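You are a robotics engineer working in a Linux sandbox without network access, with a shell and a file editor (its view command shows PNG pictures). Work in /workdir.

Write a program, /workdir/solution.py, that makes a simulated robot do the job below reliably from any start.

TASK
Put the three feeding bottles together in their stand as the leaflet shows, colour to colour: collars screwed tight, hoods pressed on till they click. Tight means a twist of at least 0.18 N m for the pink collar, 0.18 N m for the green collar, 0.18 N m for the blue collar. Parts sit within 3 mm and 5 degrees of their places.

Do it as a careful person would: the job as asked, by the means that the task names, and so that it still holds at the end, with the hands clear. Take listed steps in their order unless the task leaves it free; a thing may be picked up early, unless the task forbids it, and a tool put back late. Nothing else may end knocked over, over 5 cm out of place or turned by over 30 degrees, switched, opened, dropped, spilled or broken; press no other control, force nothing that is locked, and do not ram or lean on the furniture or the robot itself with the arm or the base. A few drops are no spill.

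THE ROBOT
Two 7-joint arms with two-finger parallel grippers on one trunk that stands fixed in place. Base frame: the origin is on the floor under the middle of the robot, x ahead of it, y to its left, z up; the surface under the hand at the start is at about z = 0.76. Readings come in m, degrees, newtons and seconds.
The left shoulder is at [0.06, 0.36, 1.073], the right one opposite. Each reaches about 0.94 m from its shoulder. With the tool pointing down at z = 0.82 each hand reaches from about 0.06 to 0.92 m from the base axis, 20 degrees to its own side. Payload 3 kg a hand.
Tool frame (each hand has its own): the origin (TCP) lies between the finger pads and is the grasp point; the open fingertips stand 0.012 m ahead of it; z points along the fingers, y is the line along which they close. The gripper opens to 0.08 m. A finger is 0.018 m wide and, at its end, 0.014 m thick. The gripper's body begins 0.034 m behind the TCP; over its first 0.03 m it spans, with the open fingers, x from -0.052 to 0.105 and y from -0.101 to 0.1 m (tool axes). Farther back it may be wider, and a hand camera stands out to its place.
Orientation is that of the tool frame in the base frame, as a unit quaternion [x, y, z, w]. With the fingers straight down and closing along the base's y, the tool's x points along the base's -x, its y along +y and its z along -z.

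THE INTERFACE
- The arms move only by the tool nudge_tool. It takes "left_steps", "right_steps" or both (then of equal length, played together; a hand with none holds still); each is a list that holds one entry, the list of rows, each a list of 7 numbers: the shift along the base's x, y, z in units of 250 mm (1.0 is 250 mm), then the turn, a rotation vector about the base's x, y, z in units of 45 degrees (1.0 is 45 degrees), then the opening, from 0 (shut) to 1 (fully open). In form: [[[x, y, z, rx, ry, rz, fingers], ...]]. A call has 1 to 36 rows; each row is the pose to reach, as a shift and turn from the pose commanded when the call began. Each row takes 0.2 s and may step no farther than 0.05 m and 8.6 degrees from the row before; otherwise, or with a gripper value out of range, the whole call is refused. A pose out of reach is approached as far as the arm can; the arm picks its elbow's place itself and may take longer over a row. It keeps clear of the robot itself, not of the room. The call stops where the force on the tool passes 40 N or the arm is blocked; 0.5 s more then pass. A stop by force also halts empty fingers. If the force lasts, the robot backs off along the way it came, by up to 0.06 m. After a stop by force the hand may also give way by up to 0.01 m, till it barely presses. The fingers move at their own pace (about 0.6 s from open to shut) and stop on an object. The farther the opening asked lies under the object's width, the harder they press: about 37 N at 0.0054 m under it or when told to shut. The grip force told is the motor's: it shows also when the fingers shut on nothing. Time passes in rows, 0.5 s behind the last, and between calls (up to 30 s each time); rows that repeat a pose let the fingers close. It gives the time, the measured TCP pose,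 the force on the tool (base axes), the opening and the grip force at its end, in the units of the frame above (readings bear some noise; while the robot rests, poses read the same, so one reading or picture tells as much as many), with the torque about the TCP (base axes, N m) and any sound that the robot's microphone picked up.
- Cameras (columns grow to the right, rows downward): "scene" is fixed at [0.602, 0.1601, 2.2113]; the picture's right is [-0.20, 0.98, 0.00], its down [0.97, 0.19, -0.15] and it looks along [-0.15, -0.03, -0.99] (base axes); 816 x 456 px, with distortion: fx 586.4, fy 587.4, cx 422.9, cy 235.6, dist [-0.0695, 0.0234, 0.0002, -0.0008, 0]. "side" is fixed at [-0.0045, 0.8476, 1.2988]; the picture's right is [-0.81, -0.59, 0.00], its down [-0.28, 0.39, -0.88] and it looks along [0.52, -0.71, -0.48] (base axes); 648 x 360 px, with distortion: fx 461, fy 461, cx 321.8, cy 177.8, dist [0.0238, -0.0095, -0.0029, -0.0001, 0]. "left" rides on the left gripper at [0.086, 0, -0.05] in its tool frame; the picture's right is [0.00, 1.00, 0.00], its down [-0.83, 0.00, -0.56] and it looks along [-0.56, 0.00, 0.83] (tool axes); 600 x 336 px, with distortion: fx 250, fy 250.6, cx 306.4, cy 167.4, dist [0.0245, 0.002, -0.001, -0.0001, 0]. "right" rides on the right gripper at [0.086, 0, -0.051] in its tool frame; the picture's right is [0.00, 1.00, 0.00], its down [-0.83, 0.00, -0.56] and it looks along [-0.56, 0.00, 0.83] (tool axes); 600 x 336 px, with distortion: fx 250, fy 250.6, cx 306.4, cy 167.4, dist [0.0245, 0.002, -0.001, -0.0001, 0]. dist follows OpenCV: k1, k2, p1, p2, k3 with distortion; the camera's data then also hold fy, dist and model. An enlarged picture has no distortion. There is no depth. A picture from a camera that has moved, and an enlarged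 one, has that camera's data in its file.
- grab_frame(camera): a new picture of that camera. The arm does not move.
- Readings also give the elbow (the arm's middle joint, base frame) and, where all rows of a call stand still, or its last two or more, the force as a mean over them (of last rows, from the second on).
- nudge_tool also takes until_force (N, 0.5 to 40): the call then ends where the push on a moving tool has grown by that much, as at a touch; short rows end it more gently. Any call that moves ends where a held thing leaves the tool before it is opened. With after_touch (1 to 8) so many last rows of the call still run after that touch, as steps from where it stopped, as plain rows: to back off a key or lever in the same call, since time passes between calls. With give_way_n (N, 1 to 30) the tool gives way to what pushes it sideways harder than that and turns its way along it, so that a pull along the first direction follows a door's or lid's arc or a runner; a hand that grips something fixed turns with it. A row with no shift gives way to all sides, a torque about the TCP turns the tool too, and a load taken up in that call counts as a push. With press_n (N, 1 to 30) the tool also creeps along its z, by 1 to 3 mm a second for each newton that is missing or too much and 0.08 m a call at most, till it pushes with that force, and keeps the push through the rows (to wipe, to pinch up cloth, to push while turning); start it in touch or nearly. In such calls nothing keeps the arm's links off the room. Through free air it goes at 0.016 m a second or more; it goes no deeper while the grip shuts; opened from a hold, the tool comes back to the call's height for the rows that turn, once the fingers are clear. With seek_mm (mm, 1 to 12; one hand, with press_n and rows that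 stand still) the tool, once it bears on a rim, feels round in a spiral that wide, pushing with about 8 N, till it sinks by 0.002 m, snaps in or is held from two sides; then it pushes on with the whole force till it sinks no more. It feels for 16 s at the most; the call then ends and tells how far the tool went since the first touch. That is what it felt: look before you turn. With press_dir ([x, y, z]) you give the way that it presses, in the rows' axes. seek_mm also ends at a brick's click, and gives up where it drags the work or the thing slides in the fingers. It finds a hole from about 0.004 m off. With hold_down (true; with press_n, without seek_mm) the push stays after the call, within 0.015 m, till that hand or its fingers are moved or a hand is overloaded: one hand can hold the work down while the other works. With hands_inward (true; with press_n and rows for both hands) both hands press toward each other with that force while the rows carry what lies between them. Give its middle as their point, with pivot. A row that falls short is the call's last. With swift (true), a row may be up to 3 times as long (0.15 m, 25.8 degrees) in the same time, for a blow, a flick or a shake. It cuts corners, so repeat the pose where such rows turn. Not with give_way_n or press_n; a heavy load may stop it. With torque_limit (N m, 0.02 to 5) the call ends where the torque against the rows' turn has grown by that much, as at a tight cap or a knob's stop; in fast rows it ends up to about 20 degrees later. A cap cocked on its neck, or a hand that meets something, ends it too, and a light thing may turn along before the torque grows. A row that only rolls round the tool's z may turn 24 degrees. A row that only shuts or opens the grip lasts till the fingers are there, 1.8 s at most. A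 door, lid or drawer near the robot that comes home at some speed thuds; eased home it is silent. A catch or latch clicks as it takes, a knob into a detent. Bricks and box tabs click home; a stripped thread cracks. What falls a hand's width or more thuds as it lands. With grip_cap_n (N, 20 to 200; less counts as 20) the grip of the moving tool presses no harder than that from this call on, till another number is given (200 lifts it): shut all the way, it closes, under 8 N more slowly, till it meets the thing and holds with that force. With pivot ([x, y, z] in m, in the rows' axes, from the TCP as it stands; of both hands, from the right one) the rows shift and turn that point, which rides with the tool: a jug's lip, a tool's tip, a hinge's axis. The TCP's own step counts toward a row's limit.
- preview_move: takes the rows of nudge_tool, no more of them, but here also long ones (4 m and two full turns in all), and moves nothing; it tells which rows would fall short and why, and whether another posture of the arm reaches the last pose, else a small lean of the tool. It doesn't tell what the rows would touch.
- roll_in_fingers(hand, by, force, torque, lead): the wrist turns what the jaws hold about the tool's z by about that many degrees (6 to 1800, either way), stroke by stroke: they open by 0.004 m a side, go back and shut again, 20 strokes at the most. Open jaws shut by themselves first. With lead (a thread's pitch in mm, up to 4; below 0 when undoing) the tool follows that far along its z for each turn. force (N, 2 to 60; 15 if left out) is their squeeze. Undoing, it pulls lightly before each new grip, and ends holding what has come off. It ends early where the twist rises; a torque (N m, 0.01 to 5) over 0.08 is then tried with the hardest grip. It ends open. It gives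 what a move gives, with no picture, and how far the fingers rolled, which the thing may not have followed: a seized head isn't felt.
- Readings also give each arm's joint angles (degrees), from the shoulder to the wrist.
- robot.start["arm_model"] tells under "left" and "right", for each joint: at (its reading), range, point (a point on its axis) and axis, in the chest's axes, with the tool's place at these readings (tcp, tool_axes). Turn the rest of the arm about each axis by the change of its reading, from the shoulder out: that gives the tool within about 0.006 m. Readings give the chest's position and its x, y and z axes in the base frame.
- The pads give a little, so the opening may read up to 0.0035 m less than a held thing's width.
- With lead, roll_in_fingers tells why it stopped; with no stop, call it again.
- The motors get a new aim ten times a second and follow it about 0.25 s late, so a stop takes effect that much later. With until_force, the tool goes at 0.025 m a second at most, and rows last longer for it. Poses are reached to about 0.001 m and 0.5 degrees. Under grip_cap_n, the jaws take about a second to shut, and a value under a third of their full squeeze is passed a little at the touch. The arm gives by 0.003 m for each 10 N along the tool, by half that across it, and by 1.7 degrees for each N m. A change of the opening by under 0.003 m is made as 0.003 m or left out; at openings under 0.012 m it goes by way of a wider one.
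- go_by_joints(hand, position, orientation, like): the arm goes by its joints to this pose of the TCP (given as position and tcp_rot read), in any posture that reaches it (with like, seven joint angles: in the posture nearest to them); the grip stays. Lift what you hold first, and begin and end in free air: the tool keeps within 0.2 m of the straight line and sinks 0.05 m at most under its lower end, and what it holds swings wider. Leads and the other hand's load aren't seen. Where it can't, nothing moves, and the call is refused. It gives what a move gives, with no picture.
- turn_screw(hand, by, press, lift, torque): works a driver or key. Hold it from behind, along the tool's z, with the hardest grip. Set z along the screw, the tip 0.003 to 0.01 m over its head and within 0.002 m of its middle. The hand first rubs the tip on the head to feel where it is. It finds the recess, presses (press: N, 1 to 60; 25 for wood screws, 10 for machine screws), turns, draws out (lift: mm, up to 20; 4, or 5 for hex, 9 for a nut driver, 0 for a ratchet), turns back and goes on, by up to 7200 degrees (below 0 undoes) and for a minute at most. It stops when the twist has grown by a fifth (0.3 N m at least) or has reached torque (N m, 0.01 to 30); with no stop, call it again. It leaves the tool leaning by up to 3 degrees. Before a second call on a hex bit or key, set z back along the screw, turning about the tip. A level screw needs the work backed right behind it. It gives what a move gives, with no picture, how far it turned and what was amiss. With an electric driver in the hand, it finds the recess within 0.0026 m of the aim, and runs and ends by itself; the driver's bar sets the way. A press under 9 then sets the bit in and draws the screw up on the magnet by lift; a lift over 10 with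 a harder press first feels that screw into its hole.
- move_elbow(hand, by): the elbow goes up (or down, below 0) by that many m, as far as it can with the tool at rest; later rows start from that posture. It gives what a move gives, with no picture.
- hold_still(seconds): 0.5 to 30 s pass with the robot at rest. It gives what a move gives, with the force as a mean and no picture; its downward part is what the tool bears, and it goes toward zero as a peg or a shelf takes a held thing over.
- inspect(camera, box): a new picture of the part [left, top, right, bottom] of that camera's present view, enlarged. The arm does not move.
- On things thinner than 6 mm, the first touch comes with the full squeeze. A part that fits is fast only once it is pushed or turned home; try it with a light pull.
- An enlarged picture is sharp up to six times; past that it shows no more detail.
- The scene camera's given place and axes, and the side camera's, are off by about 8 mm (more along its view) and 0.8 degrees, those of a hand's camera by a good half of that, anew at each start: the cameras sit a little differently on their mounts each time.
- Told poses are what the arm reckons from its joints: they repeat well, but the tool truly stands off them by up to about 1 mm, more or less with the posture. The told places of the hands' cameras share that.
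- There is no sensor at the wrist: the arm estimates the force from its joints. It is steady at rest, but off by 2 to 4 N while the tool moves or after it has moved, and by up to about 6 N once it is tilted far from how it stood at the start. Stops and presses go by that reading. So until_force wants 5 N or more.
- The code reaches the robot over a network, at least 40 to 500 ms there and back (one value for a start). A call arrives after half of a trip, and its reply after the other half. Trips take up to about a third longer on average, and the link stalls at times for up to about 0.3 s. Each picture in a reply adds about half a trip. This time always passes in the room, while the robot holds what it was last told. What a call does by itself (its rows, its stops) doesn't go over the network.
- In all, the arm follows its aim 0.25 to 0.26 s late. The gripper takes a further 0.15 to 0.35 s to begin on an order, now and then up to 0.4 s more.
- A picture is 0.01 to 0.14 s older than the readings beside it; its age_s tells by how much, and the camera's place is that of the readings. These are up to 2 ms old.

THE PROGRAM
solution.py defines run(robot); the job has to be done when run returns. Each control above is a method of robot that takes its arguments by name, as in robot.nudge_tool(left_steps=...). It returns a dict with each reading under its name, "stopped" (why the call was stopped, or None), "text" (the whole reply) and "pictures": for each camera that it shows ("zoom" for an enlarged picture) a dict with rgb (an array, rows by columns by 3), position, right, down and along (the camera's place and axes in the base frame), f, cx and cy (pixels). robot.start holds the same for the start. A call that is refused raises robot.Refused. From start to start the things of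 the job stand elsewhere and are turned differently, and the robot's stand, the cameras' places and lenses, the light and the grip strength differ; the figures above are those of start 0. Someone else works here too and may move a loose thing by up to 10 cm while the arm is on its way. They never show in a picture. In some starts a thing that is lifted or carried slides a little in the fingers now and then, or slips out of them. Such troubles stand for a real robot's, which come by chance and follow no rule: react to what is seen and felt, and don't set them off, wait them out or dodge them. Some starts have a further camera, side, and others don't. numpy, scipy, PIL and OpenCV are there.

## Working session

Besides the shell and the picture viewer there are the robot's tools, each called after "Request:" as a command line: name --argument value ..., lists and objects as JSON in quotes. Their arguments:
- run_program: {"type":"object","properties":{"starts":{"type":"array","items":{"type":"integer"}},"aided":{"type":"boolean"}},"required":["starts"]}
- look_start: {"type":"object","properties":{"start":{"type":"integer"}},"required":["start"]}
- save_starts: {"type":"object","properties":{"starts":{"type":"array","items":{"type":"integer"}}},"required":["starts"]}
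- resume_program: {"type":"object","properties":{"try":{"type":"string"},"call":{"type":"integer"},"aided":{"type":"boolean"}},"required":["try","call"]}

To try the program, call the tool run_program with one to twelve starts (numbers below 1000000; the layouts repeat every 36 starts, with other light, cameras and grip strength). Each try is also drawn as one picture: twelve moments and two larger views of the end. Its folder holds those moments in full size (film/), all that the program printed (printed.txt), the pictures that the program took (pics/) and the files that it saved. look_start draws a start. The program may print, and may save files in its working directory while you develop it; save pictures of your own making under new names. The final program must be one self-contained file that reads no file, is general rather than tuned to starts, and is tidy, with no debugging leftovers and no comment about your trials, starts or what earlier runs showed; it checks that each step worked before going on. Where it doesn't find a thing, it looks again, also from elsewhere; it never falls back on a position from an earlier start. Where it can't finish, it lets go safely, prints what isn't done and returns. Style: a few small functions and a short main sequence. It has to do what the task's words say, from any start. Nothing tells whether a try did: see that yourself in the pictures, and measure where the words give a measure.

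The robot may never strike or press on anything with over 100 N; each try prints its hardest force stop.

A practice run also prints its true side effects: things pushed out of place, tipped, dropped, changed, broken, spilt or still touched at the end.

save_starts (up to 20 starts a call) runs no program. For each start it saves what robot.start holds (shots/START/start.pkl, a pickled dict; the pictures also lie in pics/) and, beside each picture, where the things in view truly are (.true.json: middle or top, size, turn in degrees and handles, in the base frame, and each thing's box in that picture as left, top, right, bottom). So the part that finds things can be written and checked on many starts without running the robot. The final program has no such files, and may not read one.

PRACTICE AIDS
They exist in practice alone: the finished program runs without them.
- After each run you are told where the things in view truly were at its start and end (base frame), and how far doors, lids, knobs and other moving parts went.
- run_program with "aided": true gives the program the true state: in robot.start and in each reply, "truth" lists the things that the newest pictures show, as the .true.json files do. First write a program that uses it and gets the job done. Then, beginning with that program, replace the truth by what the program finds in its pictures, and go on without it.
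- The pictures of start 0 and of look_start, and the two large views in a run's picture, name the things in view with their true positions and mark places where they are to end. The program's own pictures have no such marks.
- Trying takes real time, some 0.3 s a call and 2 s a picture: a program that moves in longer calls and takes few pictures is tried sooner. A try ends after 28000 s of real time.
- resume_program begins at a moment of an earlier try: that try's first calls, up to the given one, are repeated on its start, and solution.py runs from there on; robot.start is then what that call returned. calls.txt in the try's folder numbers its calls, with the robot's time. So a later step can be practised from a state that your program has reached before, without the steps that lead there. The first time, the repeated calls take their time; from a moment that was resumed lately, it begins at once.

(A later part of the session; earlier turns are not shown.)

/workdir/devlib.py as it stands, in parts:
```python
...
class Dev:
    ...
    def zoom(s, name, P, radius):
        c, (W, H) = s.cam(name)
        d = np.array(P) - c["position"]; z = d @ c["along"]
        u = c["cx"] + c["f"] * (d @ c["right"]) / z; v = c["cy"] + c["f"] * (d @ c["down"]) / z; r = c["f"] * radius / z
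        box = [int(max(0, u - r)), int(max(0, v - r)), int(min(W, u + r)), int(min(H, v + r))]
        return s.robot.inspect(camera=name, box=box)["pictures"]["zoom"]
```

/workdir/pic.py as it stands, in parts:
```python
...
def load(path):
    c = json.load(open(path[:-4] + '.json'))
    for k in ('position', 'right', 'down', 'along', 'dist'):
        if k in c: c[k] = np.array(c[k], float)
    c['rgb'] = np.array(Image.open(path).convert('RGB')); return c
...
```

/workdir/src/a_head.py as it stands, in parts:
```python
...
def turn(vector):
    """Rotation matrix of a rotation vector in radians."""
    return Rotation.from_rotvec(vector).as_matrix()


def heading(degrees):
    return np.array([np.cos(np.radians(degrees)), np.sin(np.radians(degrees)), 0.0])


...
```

View /workdir/v/a.png

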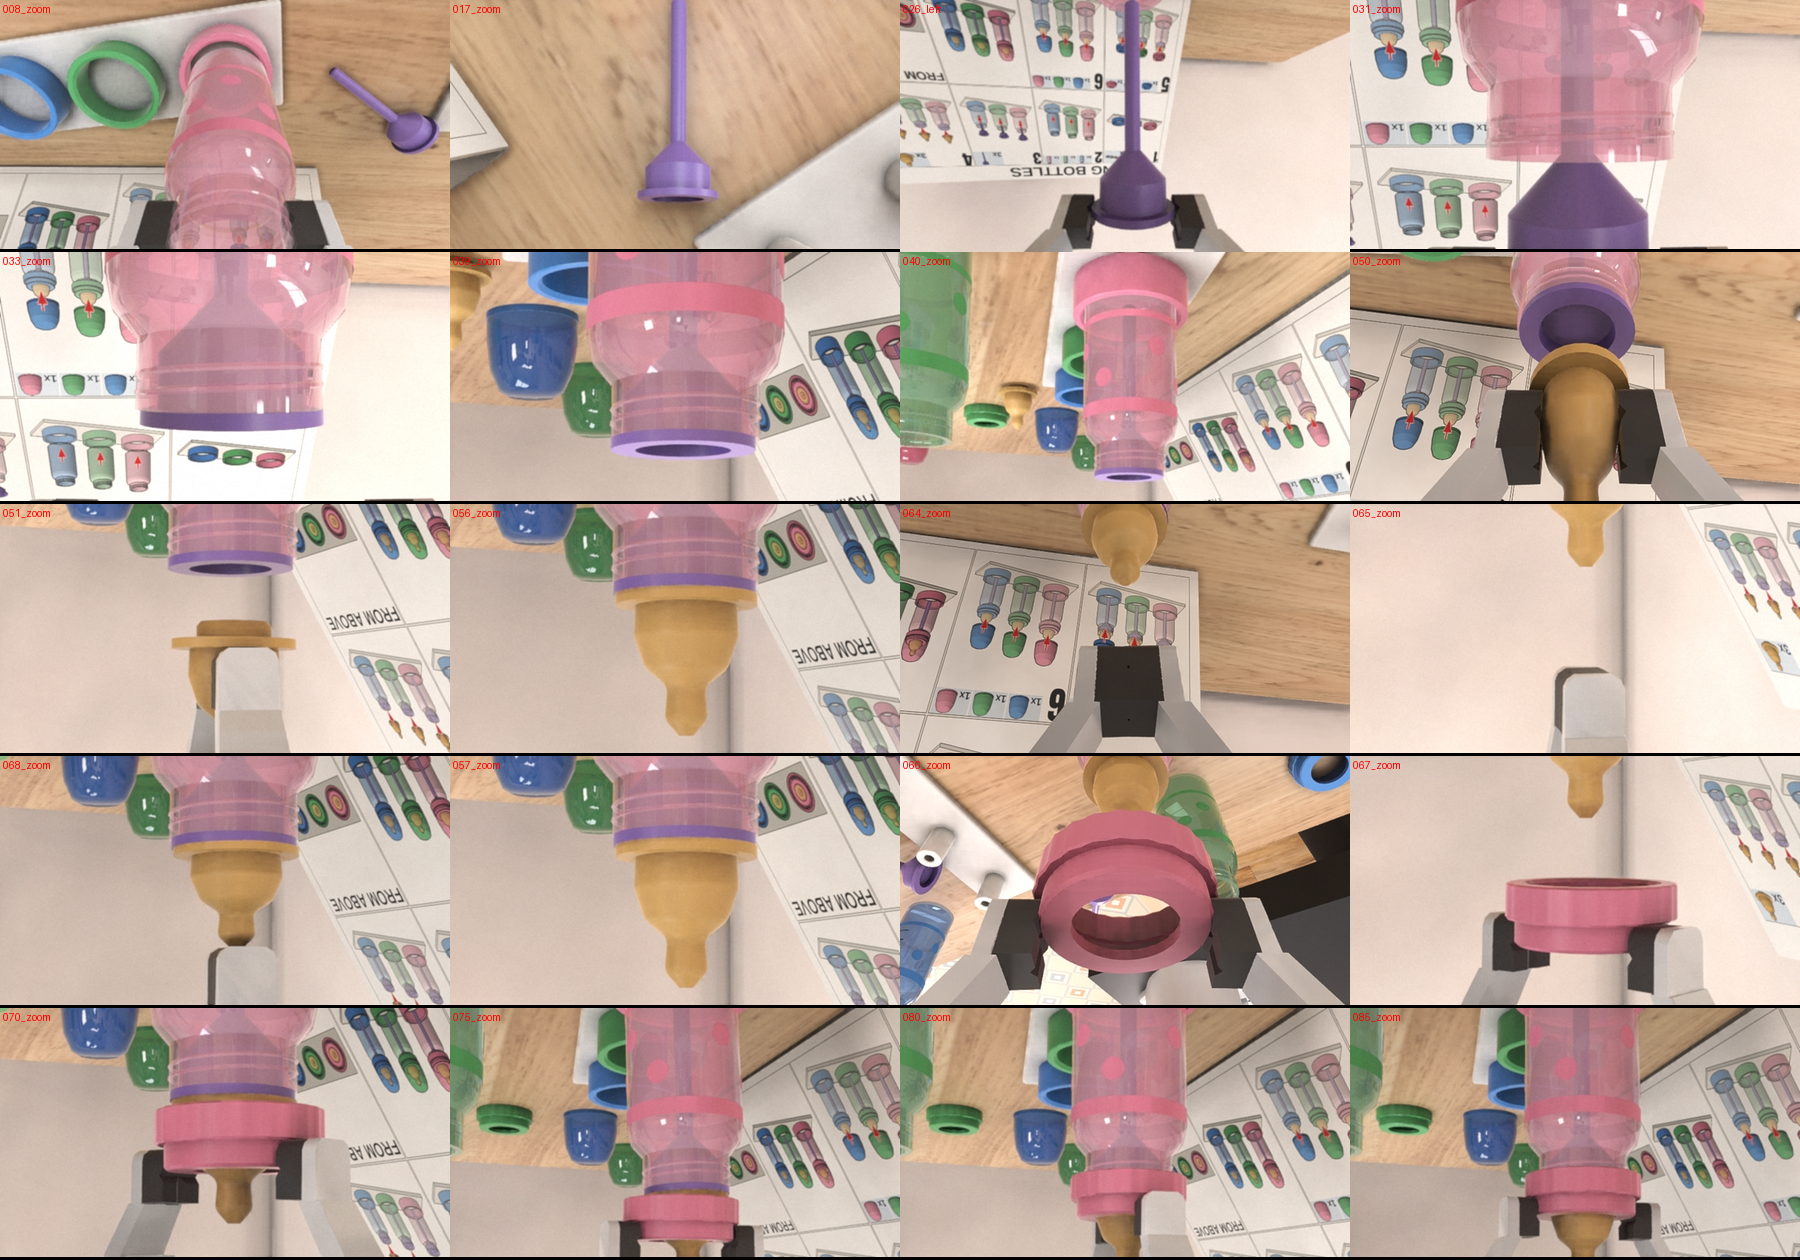

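```bash
cd /workdir && cat > src/b_shapes.py <<'EOF'
def turned(*profiles):
    """Convex pieces of a solid of revolution, each given by (height, radius) pairs in mm."""
    angles = np.linspace(0, 2 * np.pi, 48, endpoint=False)
    return [np.array([[r * np.cos(a), r * np.sin(a), h] for h, r in profile for a in angles]) / 1000 for profile in profiles]


def box(xs, ys, zs):
    """Corners of a box, given by its spans in mm."""
    return np.array(list(itertools.product(xs, ys, zs))) / 1000


SHAPES = {
    "ring": turned([(10, 34.5), (32, 34.5)]),
    "bottle": turned([(0, 27), (86, 27), (96.5, 20)], [(96.5, 20), (114, 20)]),
    "tube": turned([(0, 4), (74, 4)], [(74, 4), (88, 16), (99, 16)], [(99, 20), (102, 20)]),
    "flange": turned([(99, 20), (102, 20)]),
    "teat": turned([(0, 11.5), (4.7, 11.5)], [(4.7, 20), (7.9, 20)], [(7.9, 14.4), (15.7, 14.4), (22, 13), (25.7, 10.8), (30.7, 5.7)],
                   [(30.7, 5.2), (37.7, 5.8), (44.2, 2.6)]),
    "collar": turned([(0, 27), (11.3, 27)], [(11.3, 24), (19.3, 24)]),
    "hood": turned([(0, 27), (4, 27), (20, 26.2), (32, 25), (42, 21), (48, 16.5), (49.5, 12)]),
    "stand": [box((-130, 130), (-44, 44), (0, 10))],
    "rack": [box((-110, 110), (-35, 35), (0, 10))] + [turned([(10, 11), (42, 11)])[0] + [x, 0, 0] for x in (-0.075, 0, 0.075)],
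    "leaflet": [np.array([[x, y, z] for y in (-0.215, 0.215) for x, z in ((-0.09, 0), (0.064, 0.266), (0.09, 0))])],
}


def hand_shape(opening):
    """Convex pieces of the gripper in its tool frame; the two fingers come first."""
    gap = 500 * opening
    finger = np.vstack([box((-9, 9), (gap, gap + 14), (-8, 12)), box((-11, 11), (gap + 6, gap + 26), (-34,))])
    return [finger, finger * [1, -1, 1], np.vstack([box((-19, 19), (-101, 101), (-34,)), box((-31, 31), (-103, 103), (-70, -100))]),
            box((-52, -28), (-25, 25), (-45, -85)), box((68, 105), (-16, 16), (-34, -70)), box((28, 80), (-12, 12), (-55, -100)),
            turned([(-100, 46), (-150, 46)])[0]]


@dataclass(eq=False)
class Thing:
    """A rigid thing: the middle of its foot, and its axes with z from foot to top."""
    kind: str
    colour: str
    place: np.ndarray
    frame: np.ndarray
    match: float = 0.0

    def __str__(self):
        return f"{self.colour} {self.kind}" if self.colour in COLOURS else self.kind

    def pieces(self):
        return [piece @ self.frame.T + self.place for piece in SHAPES[self.kind]]

    def at(self, height):
        return self.place + height * self.frame[:, 2]

    def middle(self):
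        heights = np.vstack(SHAPES[self.kind])[:, 2]
        return self.at((heights.min() + heights.max()) / 2)

    def moved(self, shift, spin, pivot):
        return replace(self, place=spin @ (self.place - pivot) + pivot + shift, frame=spin @ self.frame)
EOF
cat > src/c_view.py <<'EOF'
def chroma(rgb):
    logs = np.log(cv2.GaussianBlur(rgb.astype(np.float32), (0, 0), 0.9) + 6)
    return logs[..., [0, 2]] - logs[..., 1:2]


def wood_chroma(rgb):
    """Colour of the table top, against which all other colours are judged."""
    values = chroma(rgb).reshape(-1, 2)
    counts, reds, blues = np.histogram2d(*values[values[:, 0] - values[:, 1] > 0.28].T, bins=60, range=[(-0.1, 0.5), (-0.6, 0.0)])
    red, blue = np.unravel_index(cv2.GaussianBlur(counts, (0, 0), 1.5).argmax(), counts.shape)
    return np.float32([reds[red], blues[blue]]) + 0.005


def tints(rgb, wood):
    """For each colour a picture that is about 1 or more where it shows and 0 elsewhere."""
    red, blue = np.moveaxis(chroma(rgb) - wood, -1, 0)
    warm, pale = 0.86 * red + 0.5 * blue, 0.86 * blue - 0.5 * red
    wedges = {"pink": (warm - 0.04, 1.5 * (0.48 - pale), 3 * pale + 0.1),
              "green": (-warm - 0.05, 1.5 * (0.5 - pale), 3 * pale + 0.15),
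              "blue": (pale - 0.29, 2.5 * (0.17 - warm), 2 * warm + 1.1),
              "purple": (warm - 0.08, 1.5 * (pale - 0.33)),
              "amber": (-1.4 * pale - 0.04, warm + 0.45),
              "white": (1.1 * pale - 0.04, 2 * (0.5 - pale), 0.4 - 2 * np.abs(warm)),
              "wood": (0.4 - 2.5 * np.hypot(warm, pale),)}
    return {name: np.maximum(0, np.minimum.reduce(wedge)) / np.float32(0.2) for name, wedge in wedges.items()}


def sample(image, pixels, outside=0.0):
    return cv2.remap(image, np.float32(pixels), None, cv2.INTER_LINEAR, borderMode=cv2.BORDER_CONSTANT, borderValue=outside)


def paint(image, corners, value):
    cv2.fillConvexPoly(image, cv2.convexHull(np.int32(np.clip(corners, -8000, 8000) * 8)), value, shift=3)


class View:
    """A picture of a hand's camera; mount is that camera's error (shift and turn along its own axes)."""

    def __init__(self, picture, wood, mount):
        self.told = np.array(picture["position"]), np.array([picture[k] for k in ("right", "down", "along")]).T
        self.f, self.centre = picture["f"], np.array([picture["cx"], picture["cy"]])
        self.tints = tints(picture["rgb"], wood)
        self.clear = np.ones(picture["rgb"].shape[:2], np.float32)
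        self.remount(mount)

    def remount(self, mount):
        eye, axes = self.told
        self.eye, self.axes = eye + axes @ mount[:3], axes @ turn(mount[3:])

    def project(self, points):
        local = (points - self.eye) @ self.axes
        return self.centre + self.f * local[..., :2] / np.maximum(local[..., 2:], 0.01)

    def hide(self, pieces):
        """Marks what these pieces cover as unseen."""
        for piece in pieces:
            paint(self.clear, self.project(piece), 0)
        self.clear = cv2.erode(self.clear, np.ones((9, 9)))

    def outline(self, thing):
        """Points on the thing's outline (base frame) and the outward normals there (in the picture)."""
        points, normals, hulls = [], [], []
        for piece in thing.pieces():
            hull = cv2.convexHull(np.float32(self.project(piece)), returnPoints=False).ravel()
            corners = piece[np.append(hull, hull[0])]
            sides = np.diff(self.project(corners), axis=0)
            lengths = np.linalg.norm(sides, axis=1) + 1e-9
            outward = sides[:, ::-1] * [1, -1] / lengths[:, None]
            stops = np.arange(0, lengths.sum(), max(2.0, lengths.sum() / 150))
            side, part = np.divmod(np.interp(stops, np.append(0, lengths.cumsum()), np.arange(len(corners))), 1)
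            side = side.astype(int)
            points.append(corners[side] + part[:, None] * (corners[side + 1] - corners[side]))
            normals.append(outward[side])
            hulls.append((outward, (outward * self.project(corners[1:])).sum(1)))
        points, normals = np.vstack(points), np.vstack(normals)
        beside = self.project(points) + 0.2 * normals
        free = np.all([(beside @ outward.T > bounds).any(1) for outward, bounds in hulls], 0)
        return points[free], normals[free]

    def edges(self, thing, reach):
        """For the outline's points in view: the pixels to the edge that shows (nan if none), and how a shift changes that."""
        points, normals = self.outline(thing)
        steps = np.arange(-reach - 2, reach + 2.1, 0.5)
        lines = self.project(points)[:, None] + steps[:, None] * normals[:, None]
        seen = sample(self.clear, self.project(points)[:, None] + [[-3], [3]] * normals[:, None]).min(1) > 0.99
        tint = sample(self.tints[thing.colour], lines, np.nan)
        inner, outer = tint[:, :-6], tint[:, 6:]
        drop = np.nan_to_num(inner - outer)
        best = 1 + np.nan_to_num(np.minimum(drop, 1.5) - outer - 0.4 * (steps[3:-3] / reach) ** 2, nan=-9)[:, 1:-1].argmax(1)
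        near = np.abs(steps[3:-3] - steps[3 + best, None]) < 2.1
        weights = np.maximum(0, drop * near - 0.6 * (drop * near).max(1, keepdims=True)) + 1e-9 * near
        gaps = weights @ steps[3:-3] / weights.sum(1)
        gaps[(drop * near).max(1) < 0.25] = np.nan
        local = (points - self.eye) @ self.axes
        pulls = np.c_[normals, -(normals * local[:, :2]).sum(1) / local[:, 2]] * self.f / local[:, 2:] @ self.axes.T
        return points[seen], gaps[seen], pulls[seen]


SLIDES = (0.01, 0.01, 0, 0, 0, 0.1)
FLOATS = (0.01, 0.01, 0.005, 0.1, 0.1, 0.1)
MOUNT = (0.004, 0.004, 0.005, 0.008, 0.008, 0.008)


def fit(things, views, freedom=SLIDES, reach=0.008, mount=None):
    """Moves things as one body till their outlines lie on the edges seen; given a camera's mount, refines that as well."""
    spread = np.append(freedom, np.zeros(6) if mount is None else MOUNT)
    for span in np.geomspace(reach, 0.0015, 5):
        pivot, rows, misses, scales = things[0].middle(), [], [], []
        for view, thing in itertools.product(views, things):
            detail = view.f / np.linalg.norm(thing.middle() - view.eye)
            points, gaps, pulls = view.edges(thing, max(2, round(span * detail)))
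            rows.append(np.c_[pulls, np.cross(points - pivot, pulls), -pulls @ view.axes, -np.cross(points - view.eye, pulls) @ view.axes])
            misses.append(gaps)
            scales.append(np.full(len(gaps), max(0.7, span * detail / 4)))
        rows, misses, scales = np.vstack(rows) * spread, np.nan_to_num(np.concatenate(misses), nan=1e3), np.concatenate(scales)
        step, known = np.zeros(12), np.append(np.zeros(6), np.zeros(6) if mount is None else mount / MOUNT)
        for width in (8, 6, 4, 3, 3):
            weights = np.maximum(0, 1 - ((misses - rows @ step) / (width * scales)) ** 2) ** 2 / (3 * scales) ** 2
            step = np.linalg.solve(rows.T * weights @ rows + np.eye(12), rows.T @ (weights * misses) - known)
        left, step = misses - rows @ step, step * spread
        things = [thing.moved(step[:3], turn(step[3:6]), pivot) for thing in things]
        if mount is not None:
            mount += step[6:]
            for view in views:
                view.remount(mount)
    match = (np.abs(left) < 2 * scales).sum() / max(len(left), 30)
    return [replace(thing, match=match) for thing in things]
EOF
cat > src/d_find.py <<'EOF'
CELL = 0.004
CORNER = np.array([0.05, -0.7])
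GRID = CORNER + CELL * np.moveaxis(np.mgrid[:270, :390], 0, -1)


def overhead(views, colour, z):
    """Map of how surely the views show a colour at height z."""
    total, count = 0, 0.3
    for view in views:
        pixels = view.project(np.dstack([GRID, np.full(GRID.shape[:2], z)]))
        total = total + sample(np.minimum(view.tints[colour], 1) * view.clear, pixels)
        count = count + sample(view.clear, pixels)
    return total / count


def footprint(thing, shape, corner):
    mask = np.zeros(shape, np.float32)
    for piece in thing.pieces():
        paint(mask, (piece[:, 1::-1] - corner[::-1]) / CELL, 1)
    return mask


def likeness(seen, thing):
    """Map of how well the thing's footprint, shifted there from the origin, fits a colour map."""
    half = int(np.abs(np.vstack(thing.pieces())[:, :2]).max() / CELL) + 6
    inside = footprint(thing, (2 * half + 1,) * 2, np.full(2, -half * CELL))
    around = cv2.dilate(inside, np.ones((9, 9))) - cv2.dilate(inside, np.ones((3, 3)))
    return cv2.filter2D(seen, -1, inside / inside.sum() - 0.6 * around / around.sum(), borderType=cv2.BORDER_CONSTANT)


def find_stand(views):
    """The three rings, in a row."""
    maps = {colour: likeness(overhead(views, colour, TABLE + 0.025), Thing("ring", colour, np.zeros(3), np.eye(3))) for colour in COLOURS}
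    best = (-1,)
    for order, yaw in itertools.product(itertools.permutations(COLOURS), range(0, 180, 4)):
        offsets = np.outer((-1, 0, 1), 0.086 * heading(yaw))
        score = np.minimum.reduce([np.roll(maps[c], -np.int32(np.round(o[:2] / CELL)), (0, 1)) for c, o in zip(order, offsets)])
        if score.max() > best[0]:
            best = (score.max(), order, yaw, offsets + np.append(GRID.reshape(-1, 2)[score.argmax()], TABLE))
    _, order, yaw, places = best
    return fit([Thing("ring", c, p, turn(np.radians(yaw) * UP)) for c, p in zip(order, places)], views, reach=0.015)


def find_table(views):
    """Lowest and highest corner of the table top, which stands in a corner of the room."""
    wood = overhead(views, "wood", TABLE) > 0.4
    back = np.flatnonzero(wood.sum(1) * CELL > 0.25).max()
    right = np.flatnonzero(wood[back - 80:back].mean(0) > 0.4).min()
    x, y = GRID[back, right]
    return np.array([x - 0.55, y]), np.array([x, y + 1.1])


def resting(kind, colour, leans, yaws):
    """The thing with its middle over the origin and lying on the table, in each of these attitudes (degrees)."""
    things = [Thing(kind, colour, np.zeros(3), Rotation.from_euler("ZY", angles, degrees=True).as_matrix())
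              for angles in itertools.product(yaws, leans)]
    return [replace(t, place=np.append(-t.middle()[:2], TABLE - np.vstack(t.pieces())[:, 2].min())) for t in things]


def find(views, attitudes, allowed, freedom=SLIDES, tries=6, height=None):
    """Fits of a thing at the likeliest allowed places, the best first."""
    seen = overhead(views, attitudes[0].colour, height or attitudes[0].middle()[2])
    scores = np.array([likeness(seen, attitude) for attitude in attitudes])
    peaks, found = scores.max(0) * allowed, []
    while peaks.max() > 0.12 and len(found) < tries:
        row, column = np.unravel_index(peaks.argmax(), peaks.shape)
        attitude = attitudes[scores[:, row, column].argmax()]
        found += fit([replace(attitude, place=attitude.place + np.append(GRID[row, column], 0))], views, freedom, 0.014)
        cv2.circle(peaks, (int(column), int(row)), 8, 0, -1)
    return sorted(found, key=lambda thing: -thing.match)
EOF
cat > build.sh <<'EOF'
#!/bin/sh
# concatenates src/*.py into $1
python3 - "$1" <<'PY'
import glob,sys
open(sys.argv[1],'w').write('\n\n\n'.join(open(f).read().strip('\n') for f in sorted(glob.glob('/workdir/src/*.py')))+'\n')
PY
EOF
chmod +x build.sh; ./build.sh lib.py
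cat > t1.py <<'EOF'
from lib import *
import pic, truth, pickle, glob, time, sys
from PIL import Image
def overlay(view, rgb, things, scale=2):
    im = cv2.resize(rgb, None, fx=scale, fy=scale, interpolation=cv2.INTER_CUBIC)
    for t in things:
        p, n = view.outline(t)
        for u in (view.project(p)+.5)*scale-.5: cv2.circle(im, (int(round(u[0])), int(round(u[1]))), 1, (255,0,0), -1)
    edge = cv2.resize(cv2.morphologyEx(view.clear, cv2.MORPH_GRADIENT, np.ones((2,2))), None, fx=scale, fy=scale) > .5
    im[edge] = (0,255,255)
    return im
def load(s):
    d = f'runs/016_start{s}'; log = pickle.load(open(d+'/log.pkl','rb')); V=[]; wood={}
    for f,(h,(p,R),q) in zip(sorted(glob.glob(d+'/pics/*zoom.png')), log):
        c = pic.load(f); wood.setdefault(h, wood_chroma(c['rgb'])); v = View(c, wood[h], np.zeros(6)); v.hide([x@R.T+p for x in hand_shape(.08)[:2]]); v.h=h; v.rgb=c['rgb']; V.append(v)
    return V
if __name__=='__main__':
  for s in (0,8,12,26):
    V = load(s); t0=time.time()
    rings = find_stand(V); print(s, rings[1].place, rings[0].match, [r.colour for r in rings], time.time()-t0)
    for h in ('left','right'):
        m = np.zeros(6); r = fit(rings, [v for v in V if v.h==h], reach=.012, mount=m); print(h, (m*1000).round(1), r[1].place, r[0].match)
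    rings = fit(rings, V); print(rings[1].place, rings[0].match, find_table(V))
    T = truth.things(s); print(T[0]['centre']); out=list(rings)
    ok = np.ones(GRID.shape[:2], 'f4')
    for kind, cols in (('bottle',COLOURS),('collar',COLOURS),('hood',COLOURS),('teat',['amber']),('tube',['purple'])):
        for c in cols:
            F = find(V, resting(kind,c,[81],range(0,360,10)) if kind=='tube' else resting(kind,c,[0],[0]), ok, FLOATS if kind=='tube' else SLIDES)
            tt = [t for t in T if kind in t['name'] and 'stand' not in t['name'] and (c in t['name'] or c not in COLOURS)]
            print(kind, c, [(round(f.match,2), int(1000*min(np.linalg.norm(f.middle()-t['centre']) for t in tt))) for f in F])
            out += F[:len(tt)]
    lo,hi = find_table(V); on = np.float32(((GRID>lo)&(GRID<hi)).all(2))
    F = find(V, resting('rack','white',[0],range(0,180,6)), on, height=.77); print('rack', [(round(f.match,2), f.place.round(3)) for f in F]); out+=F[:1]
    F = find(V, resting('leaflet','white',[0],range(-12,13,3)), on*(GRID[...,0]<hi[0]-.06), height=.77); print('leaflet', [(round(f.match,2), f.place.round(3)) for f in F]); out+=F[:1]
    print('time', time.time()-t0)
    Image.fromarray(np.vstack([np.hstack([overlay(v, v.rgb, out) for v in V[k:k+2]]) for k in (0,2)])).save(f'v/s{s}.png')
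EOF
python3 t1.py 2>&1 | sed 's/np.float64//g'
```

```text
0 [0.56498649 0.12259325 0.76      ] 0.515818431911967 ['blue', 'green', 'pink'] 0.10424160957336426
left [-0.1 -0.5  1.   2.1  4.8 -0.6] [0.56078505 0.12904514 0.76      ] 0.9245283018867925
right [ 0.1  0.4 -1.2 -6.   4.9  6.5] [0.57550574 0.12590771 0.76      ] 0.9261363636363636
[0.5609528  0.12900444 0.76      ] 0.532235939643347 (array([ 0.344, -0.46 ]), array([0.894, 0.64 ]))
[0.559, 0.127, 0.776]
bottle pink [((0.51), 4), ((0.37), 12), ((0.32), 638), ((0.27), 572), ((0.19), 22), ((0.15), 561)]
bottle green [((0.41), 3), ((0.39), 3), ((0.32), 12), ((0.25), 550), ((0.19), 369), ((0.16), 158)]
bottle blue [((0.32), 15), ((0.21), 712), ((0.17), 21), ((0.17), 537), ((0.17), 462), ((0.14), 696)]
collar pink [((0.54), 2), ((0.54), 2), ((0.46), 320), ((0.31), 577), ((0.23), 595), ((0.2), 436)]
collar green [((0.62), 13), ((0.4), 369), ((0.4), 222), ((0.32), 285), ((0.26), 388), ((0.22), 304)]
collar blue [((0.41), 288), ((0.4), 2), ((0.37), 187), ((0.37), 477), ((0.3), 187), ((0.28), 522)]
hood pink [((0.48), 1), ((0.47), 323), ((0.43), 539), ((0.33), 644), ((0.25), 318), ((0.23), 667)]
hood green [((0.42), 534), ((0.4), 203), ((0.38), 412), ((0.38), 412), ((0.36), 7), ((0.16), 501)]
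hood blue [((0.44), 723), ((0.44), 183), ((0.41), 183), ((0.35), 768), ((0.34), 3), ((0.29), 285)]
teat amber [((0.6), 2), ((0.47), 1), ((0.43), 1), ((0.37), 168), ((0.33), 157), ((0.28), 158)]
tube purple [((0.58), 4), ((0.55), 11), ((0.52), 8), ((0.25), 63), ((0.18), 40), ((0.16), 89)]
rack [((0.61), array([0.504, 0.445, 0.76 ])), ((0.51), array([0.521, 0.444, 0.76 ])), ((0.42), array([0.479, 0.445, 0.76 ])), ((0.32), array([0.706, 0.202, 0.76 ])), ((0.3), array([ 0.706, -0.001,  0.76 ])), ((0.29), array([0.706, 0.033, 0.76 ]))]
leaflet [((0.54), array([0.761, 0.101, 0.76 ])), ((0.27), array([0.761, 0.138, 0.76 ])), ((0.27), array([0.761, 0.169, 0.76 ])), ((0.25), array([0.761, 0.063, 0.76 ])), ((0.23), array([0.761, 0.032, 0.76 ])), ((0.22), array([0.76 , 0.008, 0.76 ]))]
time 1.3396868705749512
8 [0.65568529 0.10019913 0.76      ] 0.34789391575663026 ['blue', 'green', 'pink'] 0.09240436553955078
left [-0.  -0.6  2.4  7.9 12.2  8.2] [0.65872506 0.10216922 0.76      ] 0.9938837920489296
right [ 0.   1.4 -4.8 -7.3  7.7 12.1] [0.66462011 0.10929874 0.76      ] 0.9415584415584416
[0.65947466 0.10319637 0.76      ] 0.6498422712933754 (array([ 0.432, -0.452]), array([0.982, 0.648]))
[0.656, 0.104, 0.776]
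bottle pink [((0.73), 2), ((0.72), 2), ((0.39), 432), ((0.28), 370), ((0.22), 132), ((0.19), 19)]
bottle green [((0.59), 1), ((0.54), 1), ((0.31), 677), ((0.28), 574), ((0.18), 227), ((0.15), 637)]
bottle blue [((0.52), 2), ((0.4), 2), ((0.3), 565), ((0.26), 419), ((0.19), 291), ((0.06), 518)]
collar pink [((0.66), 3), ((0.62), 120), ((0.42), 380), ((0.31), 286), ((0.3), 401), ((0.23), 421)]
collar green [((0.71), 8), ((0.51), 169), ((0.29), 586), ((0.28), 189), ((0.28), 361), ((0.19), 625)]
collar blue [((0.65), 5), ((0.44), 149), ((0.39), 275), ((0.39), 570), ((0.27), 274), ((0.21), 285)]
hood pink [((0.77), 4), ((0.52), 442), ((0.52), 441), ((0.43), 112), ((0.4), 315), ((0.32), 321)]
hood green [((0.56), 3), ((0.56), 3), ((0.43), 452), ((0.41), 163), ((0.39), 681), ((0.38), 685)]
hood blue [((0.55), 126), ((0.51), 4), ((0.47), 127), ((0.47), 127), ((0.41), 155), ((0.39), 421)]
teat amber [((0.95), 8), ((0.72), 3), ((0.68), 2), ((0.37), 329), ((0.31), 306), ((0.25), 355)]
tube purple [((0.75), 4), ((0.71), 5), ((0.62), 8), ((0.31), 55), ((0.25), 85), ((0.24), 64)]
rack [((0.7), array([0.606, 0.44 , 0.76 ])), ((0.45), array([0.572, 0.44 , 0.76 ])), ((0.42), array([0.802, 0.067, 0.76 ])), ((0.42), array([0.647, 0.44 , 0.76 ])), ((0.4), array([0.801, 0.099, 0.76 ])), ((0.36), array([0.802, 0.035, 0.76 ]))]
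leaflet [((0.38), array([0.852, 0.165, 0.76 ])), ((0.36), array([0.856, 0.134, 0.76 ])), ((0.36), array([0.855, 0.202, 0.76 ])), ((0.3), array([0.855, 0.094, 0.76 ])), ((0.29), array([0.855, 0.223, 0.76 ])), ((0.29), array([0.853, 0.251, 0.76 ]))]
time 1.3339025974273682
12 [0.56036376 0.10701265 0.76      ] 0.6497252747252747 ['blue', 'green', 'pink'] 0.09471511840820312
left [-0.   0.8 -2.6 -3.   4.  -1.8] [0.56343914 0.1059359  0.76      ] 0.9564032697547684
right [ 0.2  0.3 -0.4 -7.  -3.4  5.2] [0.56653115 0.11011365 0.76      ] 0.8770949720670391
[0.56404995 0.10697305 0.76      ] 0.7268965517241379 (array([ 0.388, -0.408]), array([0.938, 0.692]))
[0.555, 0.11, 0.776]
bottle pink [((0.71), 8), ((0.7), 8), ((0.61), 11), ((0.36), 559), ((0.36), 705), ((0.23), 290)]
bottle green [((0.68), 8), ((0.63), 9), ((0.57), 8), ((0.31), 429), ((0.22), 187), ((0.21), 633)]
bottle blue [((0.41), 7), ((0.33), 511), ((0.23), 27), ((0.2), 354), ((0.19), 22), ((0.13), 635)]
collar pink [((0.86), 8), ((0.65), 156), ((0.48), 551), ((0.42), 180), ((0.32), 611), ((0.29), 586)]
collar green [((0.81), 8), ((0.72), 233), ((0.68), 233), ((0.4), 438), ((0.33), 451), ((0.28), 259)]
collar blue [((0.67), 8), ((0.47), 162), ((0.32), 508), ((0.3), 251), ((0.29), 249), ((0.22), 250)]
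hood pink [((0.83), 9), ((0.81), 9), ((0.54), 142), ((0.4), 697), ((0.28), 740), ((0.26), 717)]
hood green [((0.63), 8), ((0.51), 223), ((0.41), 657), ((0.38), 670), ((0.36), 468), ((0.34), 468)]
hood blue [((0.52), 353), ((0.52), 353), ((0.45), 142), ((0.41), 9), ((0.37), 652), ((0.21), 675)]
teat amber [((0.83), 9), ((0.82), 10), ((0.82), 9), ((0.42), 433), ((0.36), 411), ((0.29), 307)]
tube purple [((0.79), 9), ((0.79), 8), ((0.79), 8), ((0.31), 90), ((0.3), 67), ((0.29), 72)]
rack [((0.61), array([0.562, 0.486, 0.76 ])), ((0.52), array([0.764, 0.043, 0.76 ])), ((0.49), array([0.765, 0.091, 0.76 ])), ((0.41), array([0.764, 0.244, 0.76 ])), ((0.41), array([0.58 , 0.486, 0.76 ])), ((0.36), array([0.526, 0.486, 0.76 ]))]
leaflet [((0.67), array([0.819, 0.147, 0.76 ])), ((0.55), array([0.819, 0.183, 0.76 ])), ((0.46), array([0.819, 0.213, 0.76 ])), ((0.42), array([0.819, 0.111, 0.76 ])), ((0.41), array([0.819, 0.078, 0.76 ])), ((0.36), array([0.819, 0.24 , 0.76 ]))]
time 1.3458247184753418
26 [0.63714393 0.17638458 0.76      ] 0.6385911179173047 ['blue', 'green', 'pink'] 0.0921778678894043
left [ 0.  -0.4  1.4  1.7  0.1 -0.2] [0.63528923 0.17799699 0.76      ] 0.95
right [ 0.   0.8 -3.  -8.6  6.   7.2] [0.64622563 0.17741109 0.76      ] 0.9061488673139159
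[0.63641122 0.1777775  0.76      ] 0.5584218512898331 (array([ 0.384, -0.4  ]), array([0.934, 0.7  ]))
[0.637, 0.171, 0.776]
bottle pink [((0.56), 11), ((0.54), 12), ((0.24), 628), ((0.24), 350), ((0.23), 655), ((0.22), 8)]
Traceback (most recent call last):
  File "/workdir/t1.py", line 28, in <module>
    F = find(V, resting(kind,c,[81],range(0,360,10)) if kind=='tube' else resting(kind,c,[0],[0]), ok, FLOATS if kind=='tube' else SLIDES)
  File "/workdir/lib.py", line 290, in find
    found += fit([replace(attitude, place=attitude.place + np.append(GRID[row, column], 0))], views, freedom, 0.014)
             ~~~^^^^^^^^^^^^^^^^^^^^^^^^^^^^^^^^^^^^^^^^^^^^^^^^^^^^^^^^^^^^^^^^^^^^^^^^^^^^^^^^^^^^^^^^^^^^^^^^^^^^
  File "/workdir/lib.py", line 204, in fit
    points, gaps, pulls = view.edges(thing, max(2, round(span * detail)))
                          ~~~~~~~~~~^^^^^^^^^^^^^^^^^^^^^^^^^^^^^^^^^^^^^
  File "/workdir/lib.py", line 175, in edges
    points, normals = self.outline(thing)
                      ~~~~~~~~~~~~^^^^^^^
  File "/workdir/lib.py", line 165, in outline
    points.append(corners[side] + part[:, None] * (corners[side + 1] - corners[side]))
                                                   ~~~~~~~^^^^^^^^^^
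IndexError: index 53 is out of bounds for axis 0 with size 53
```

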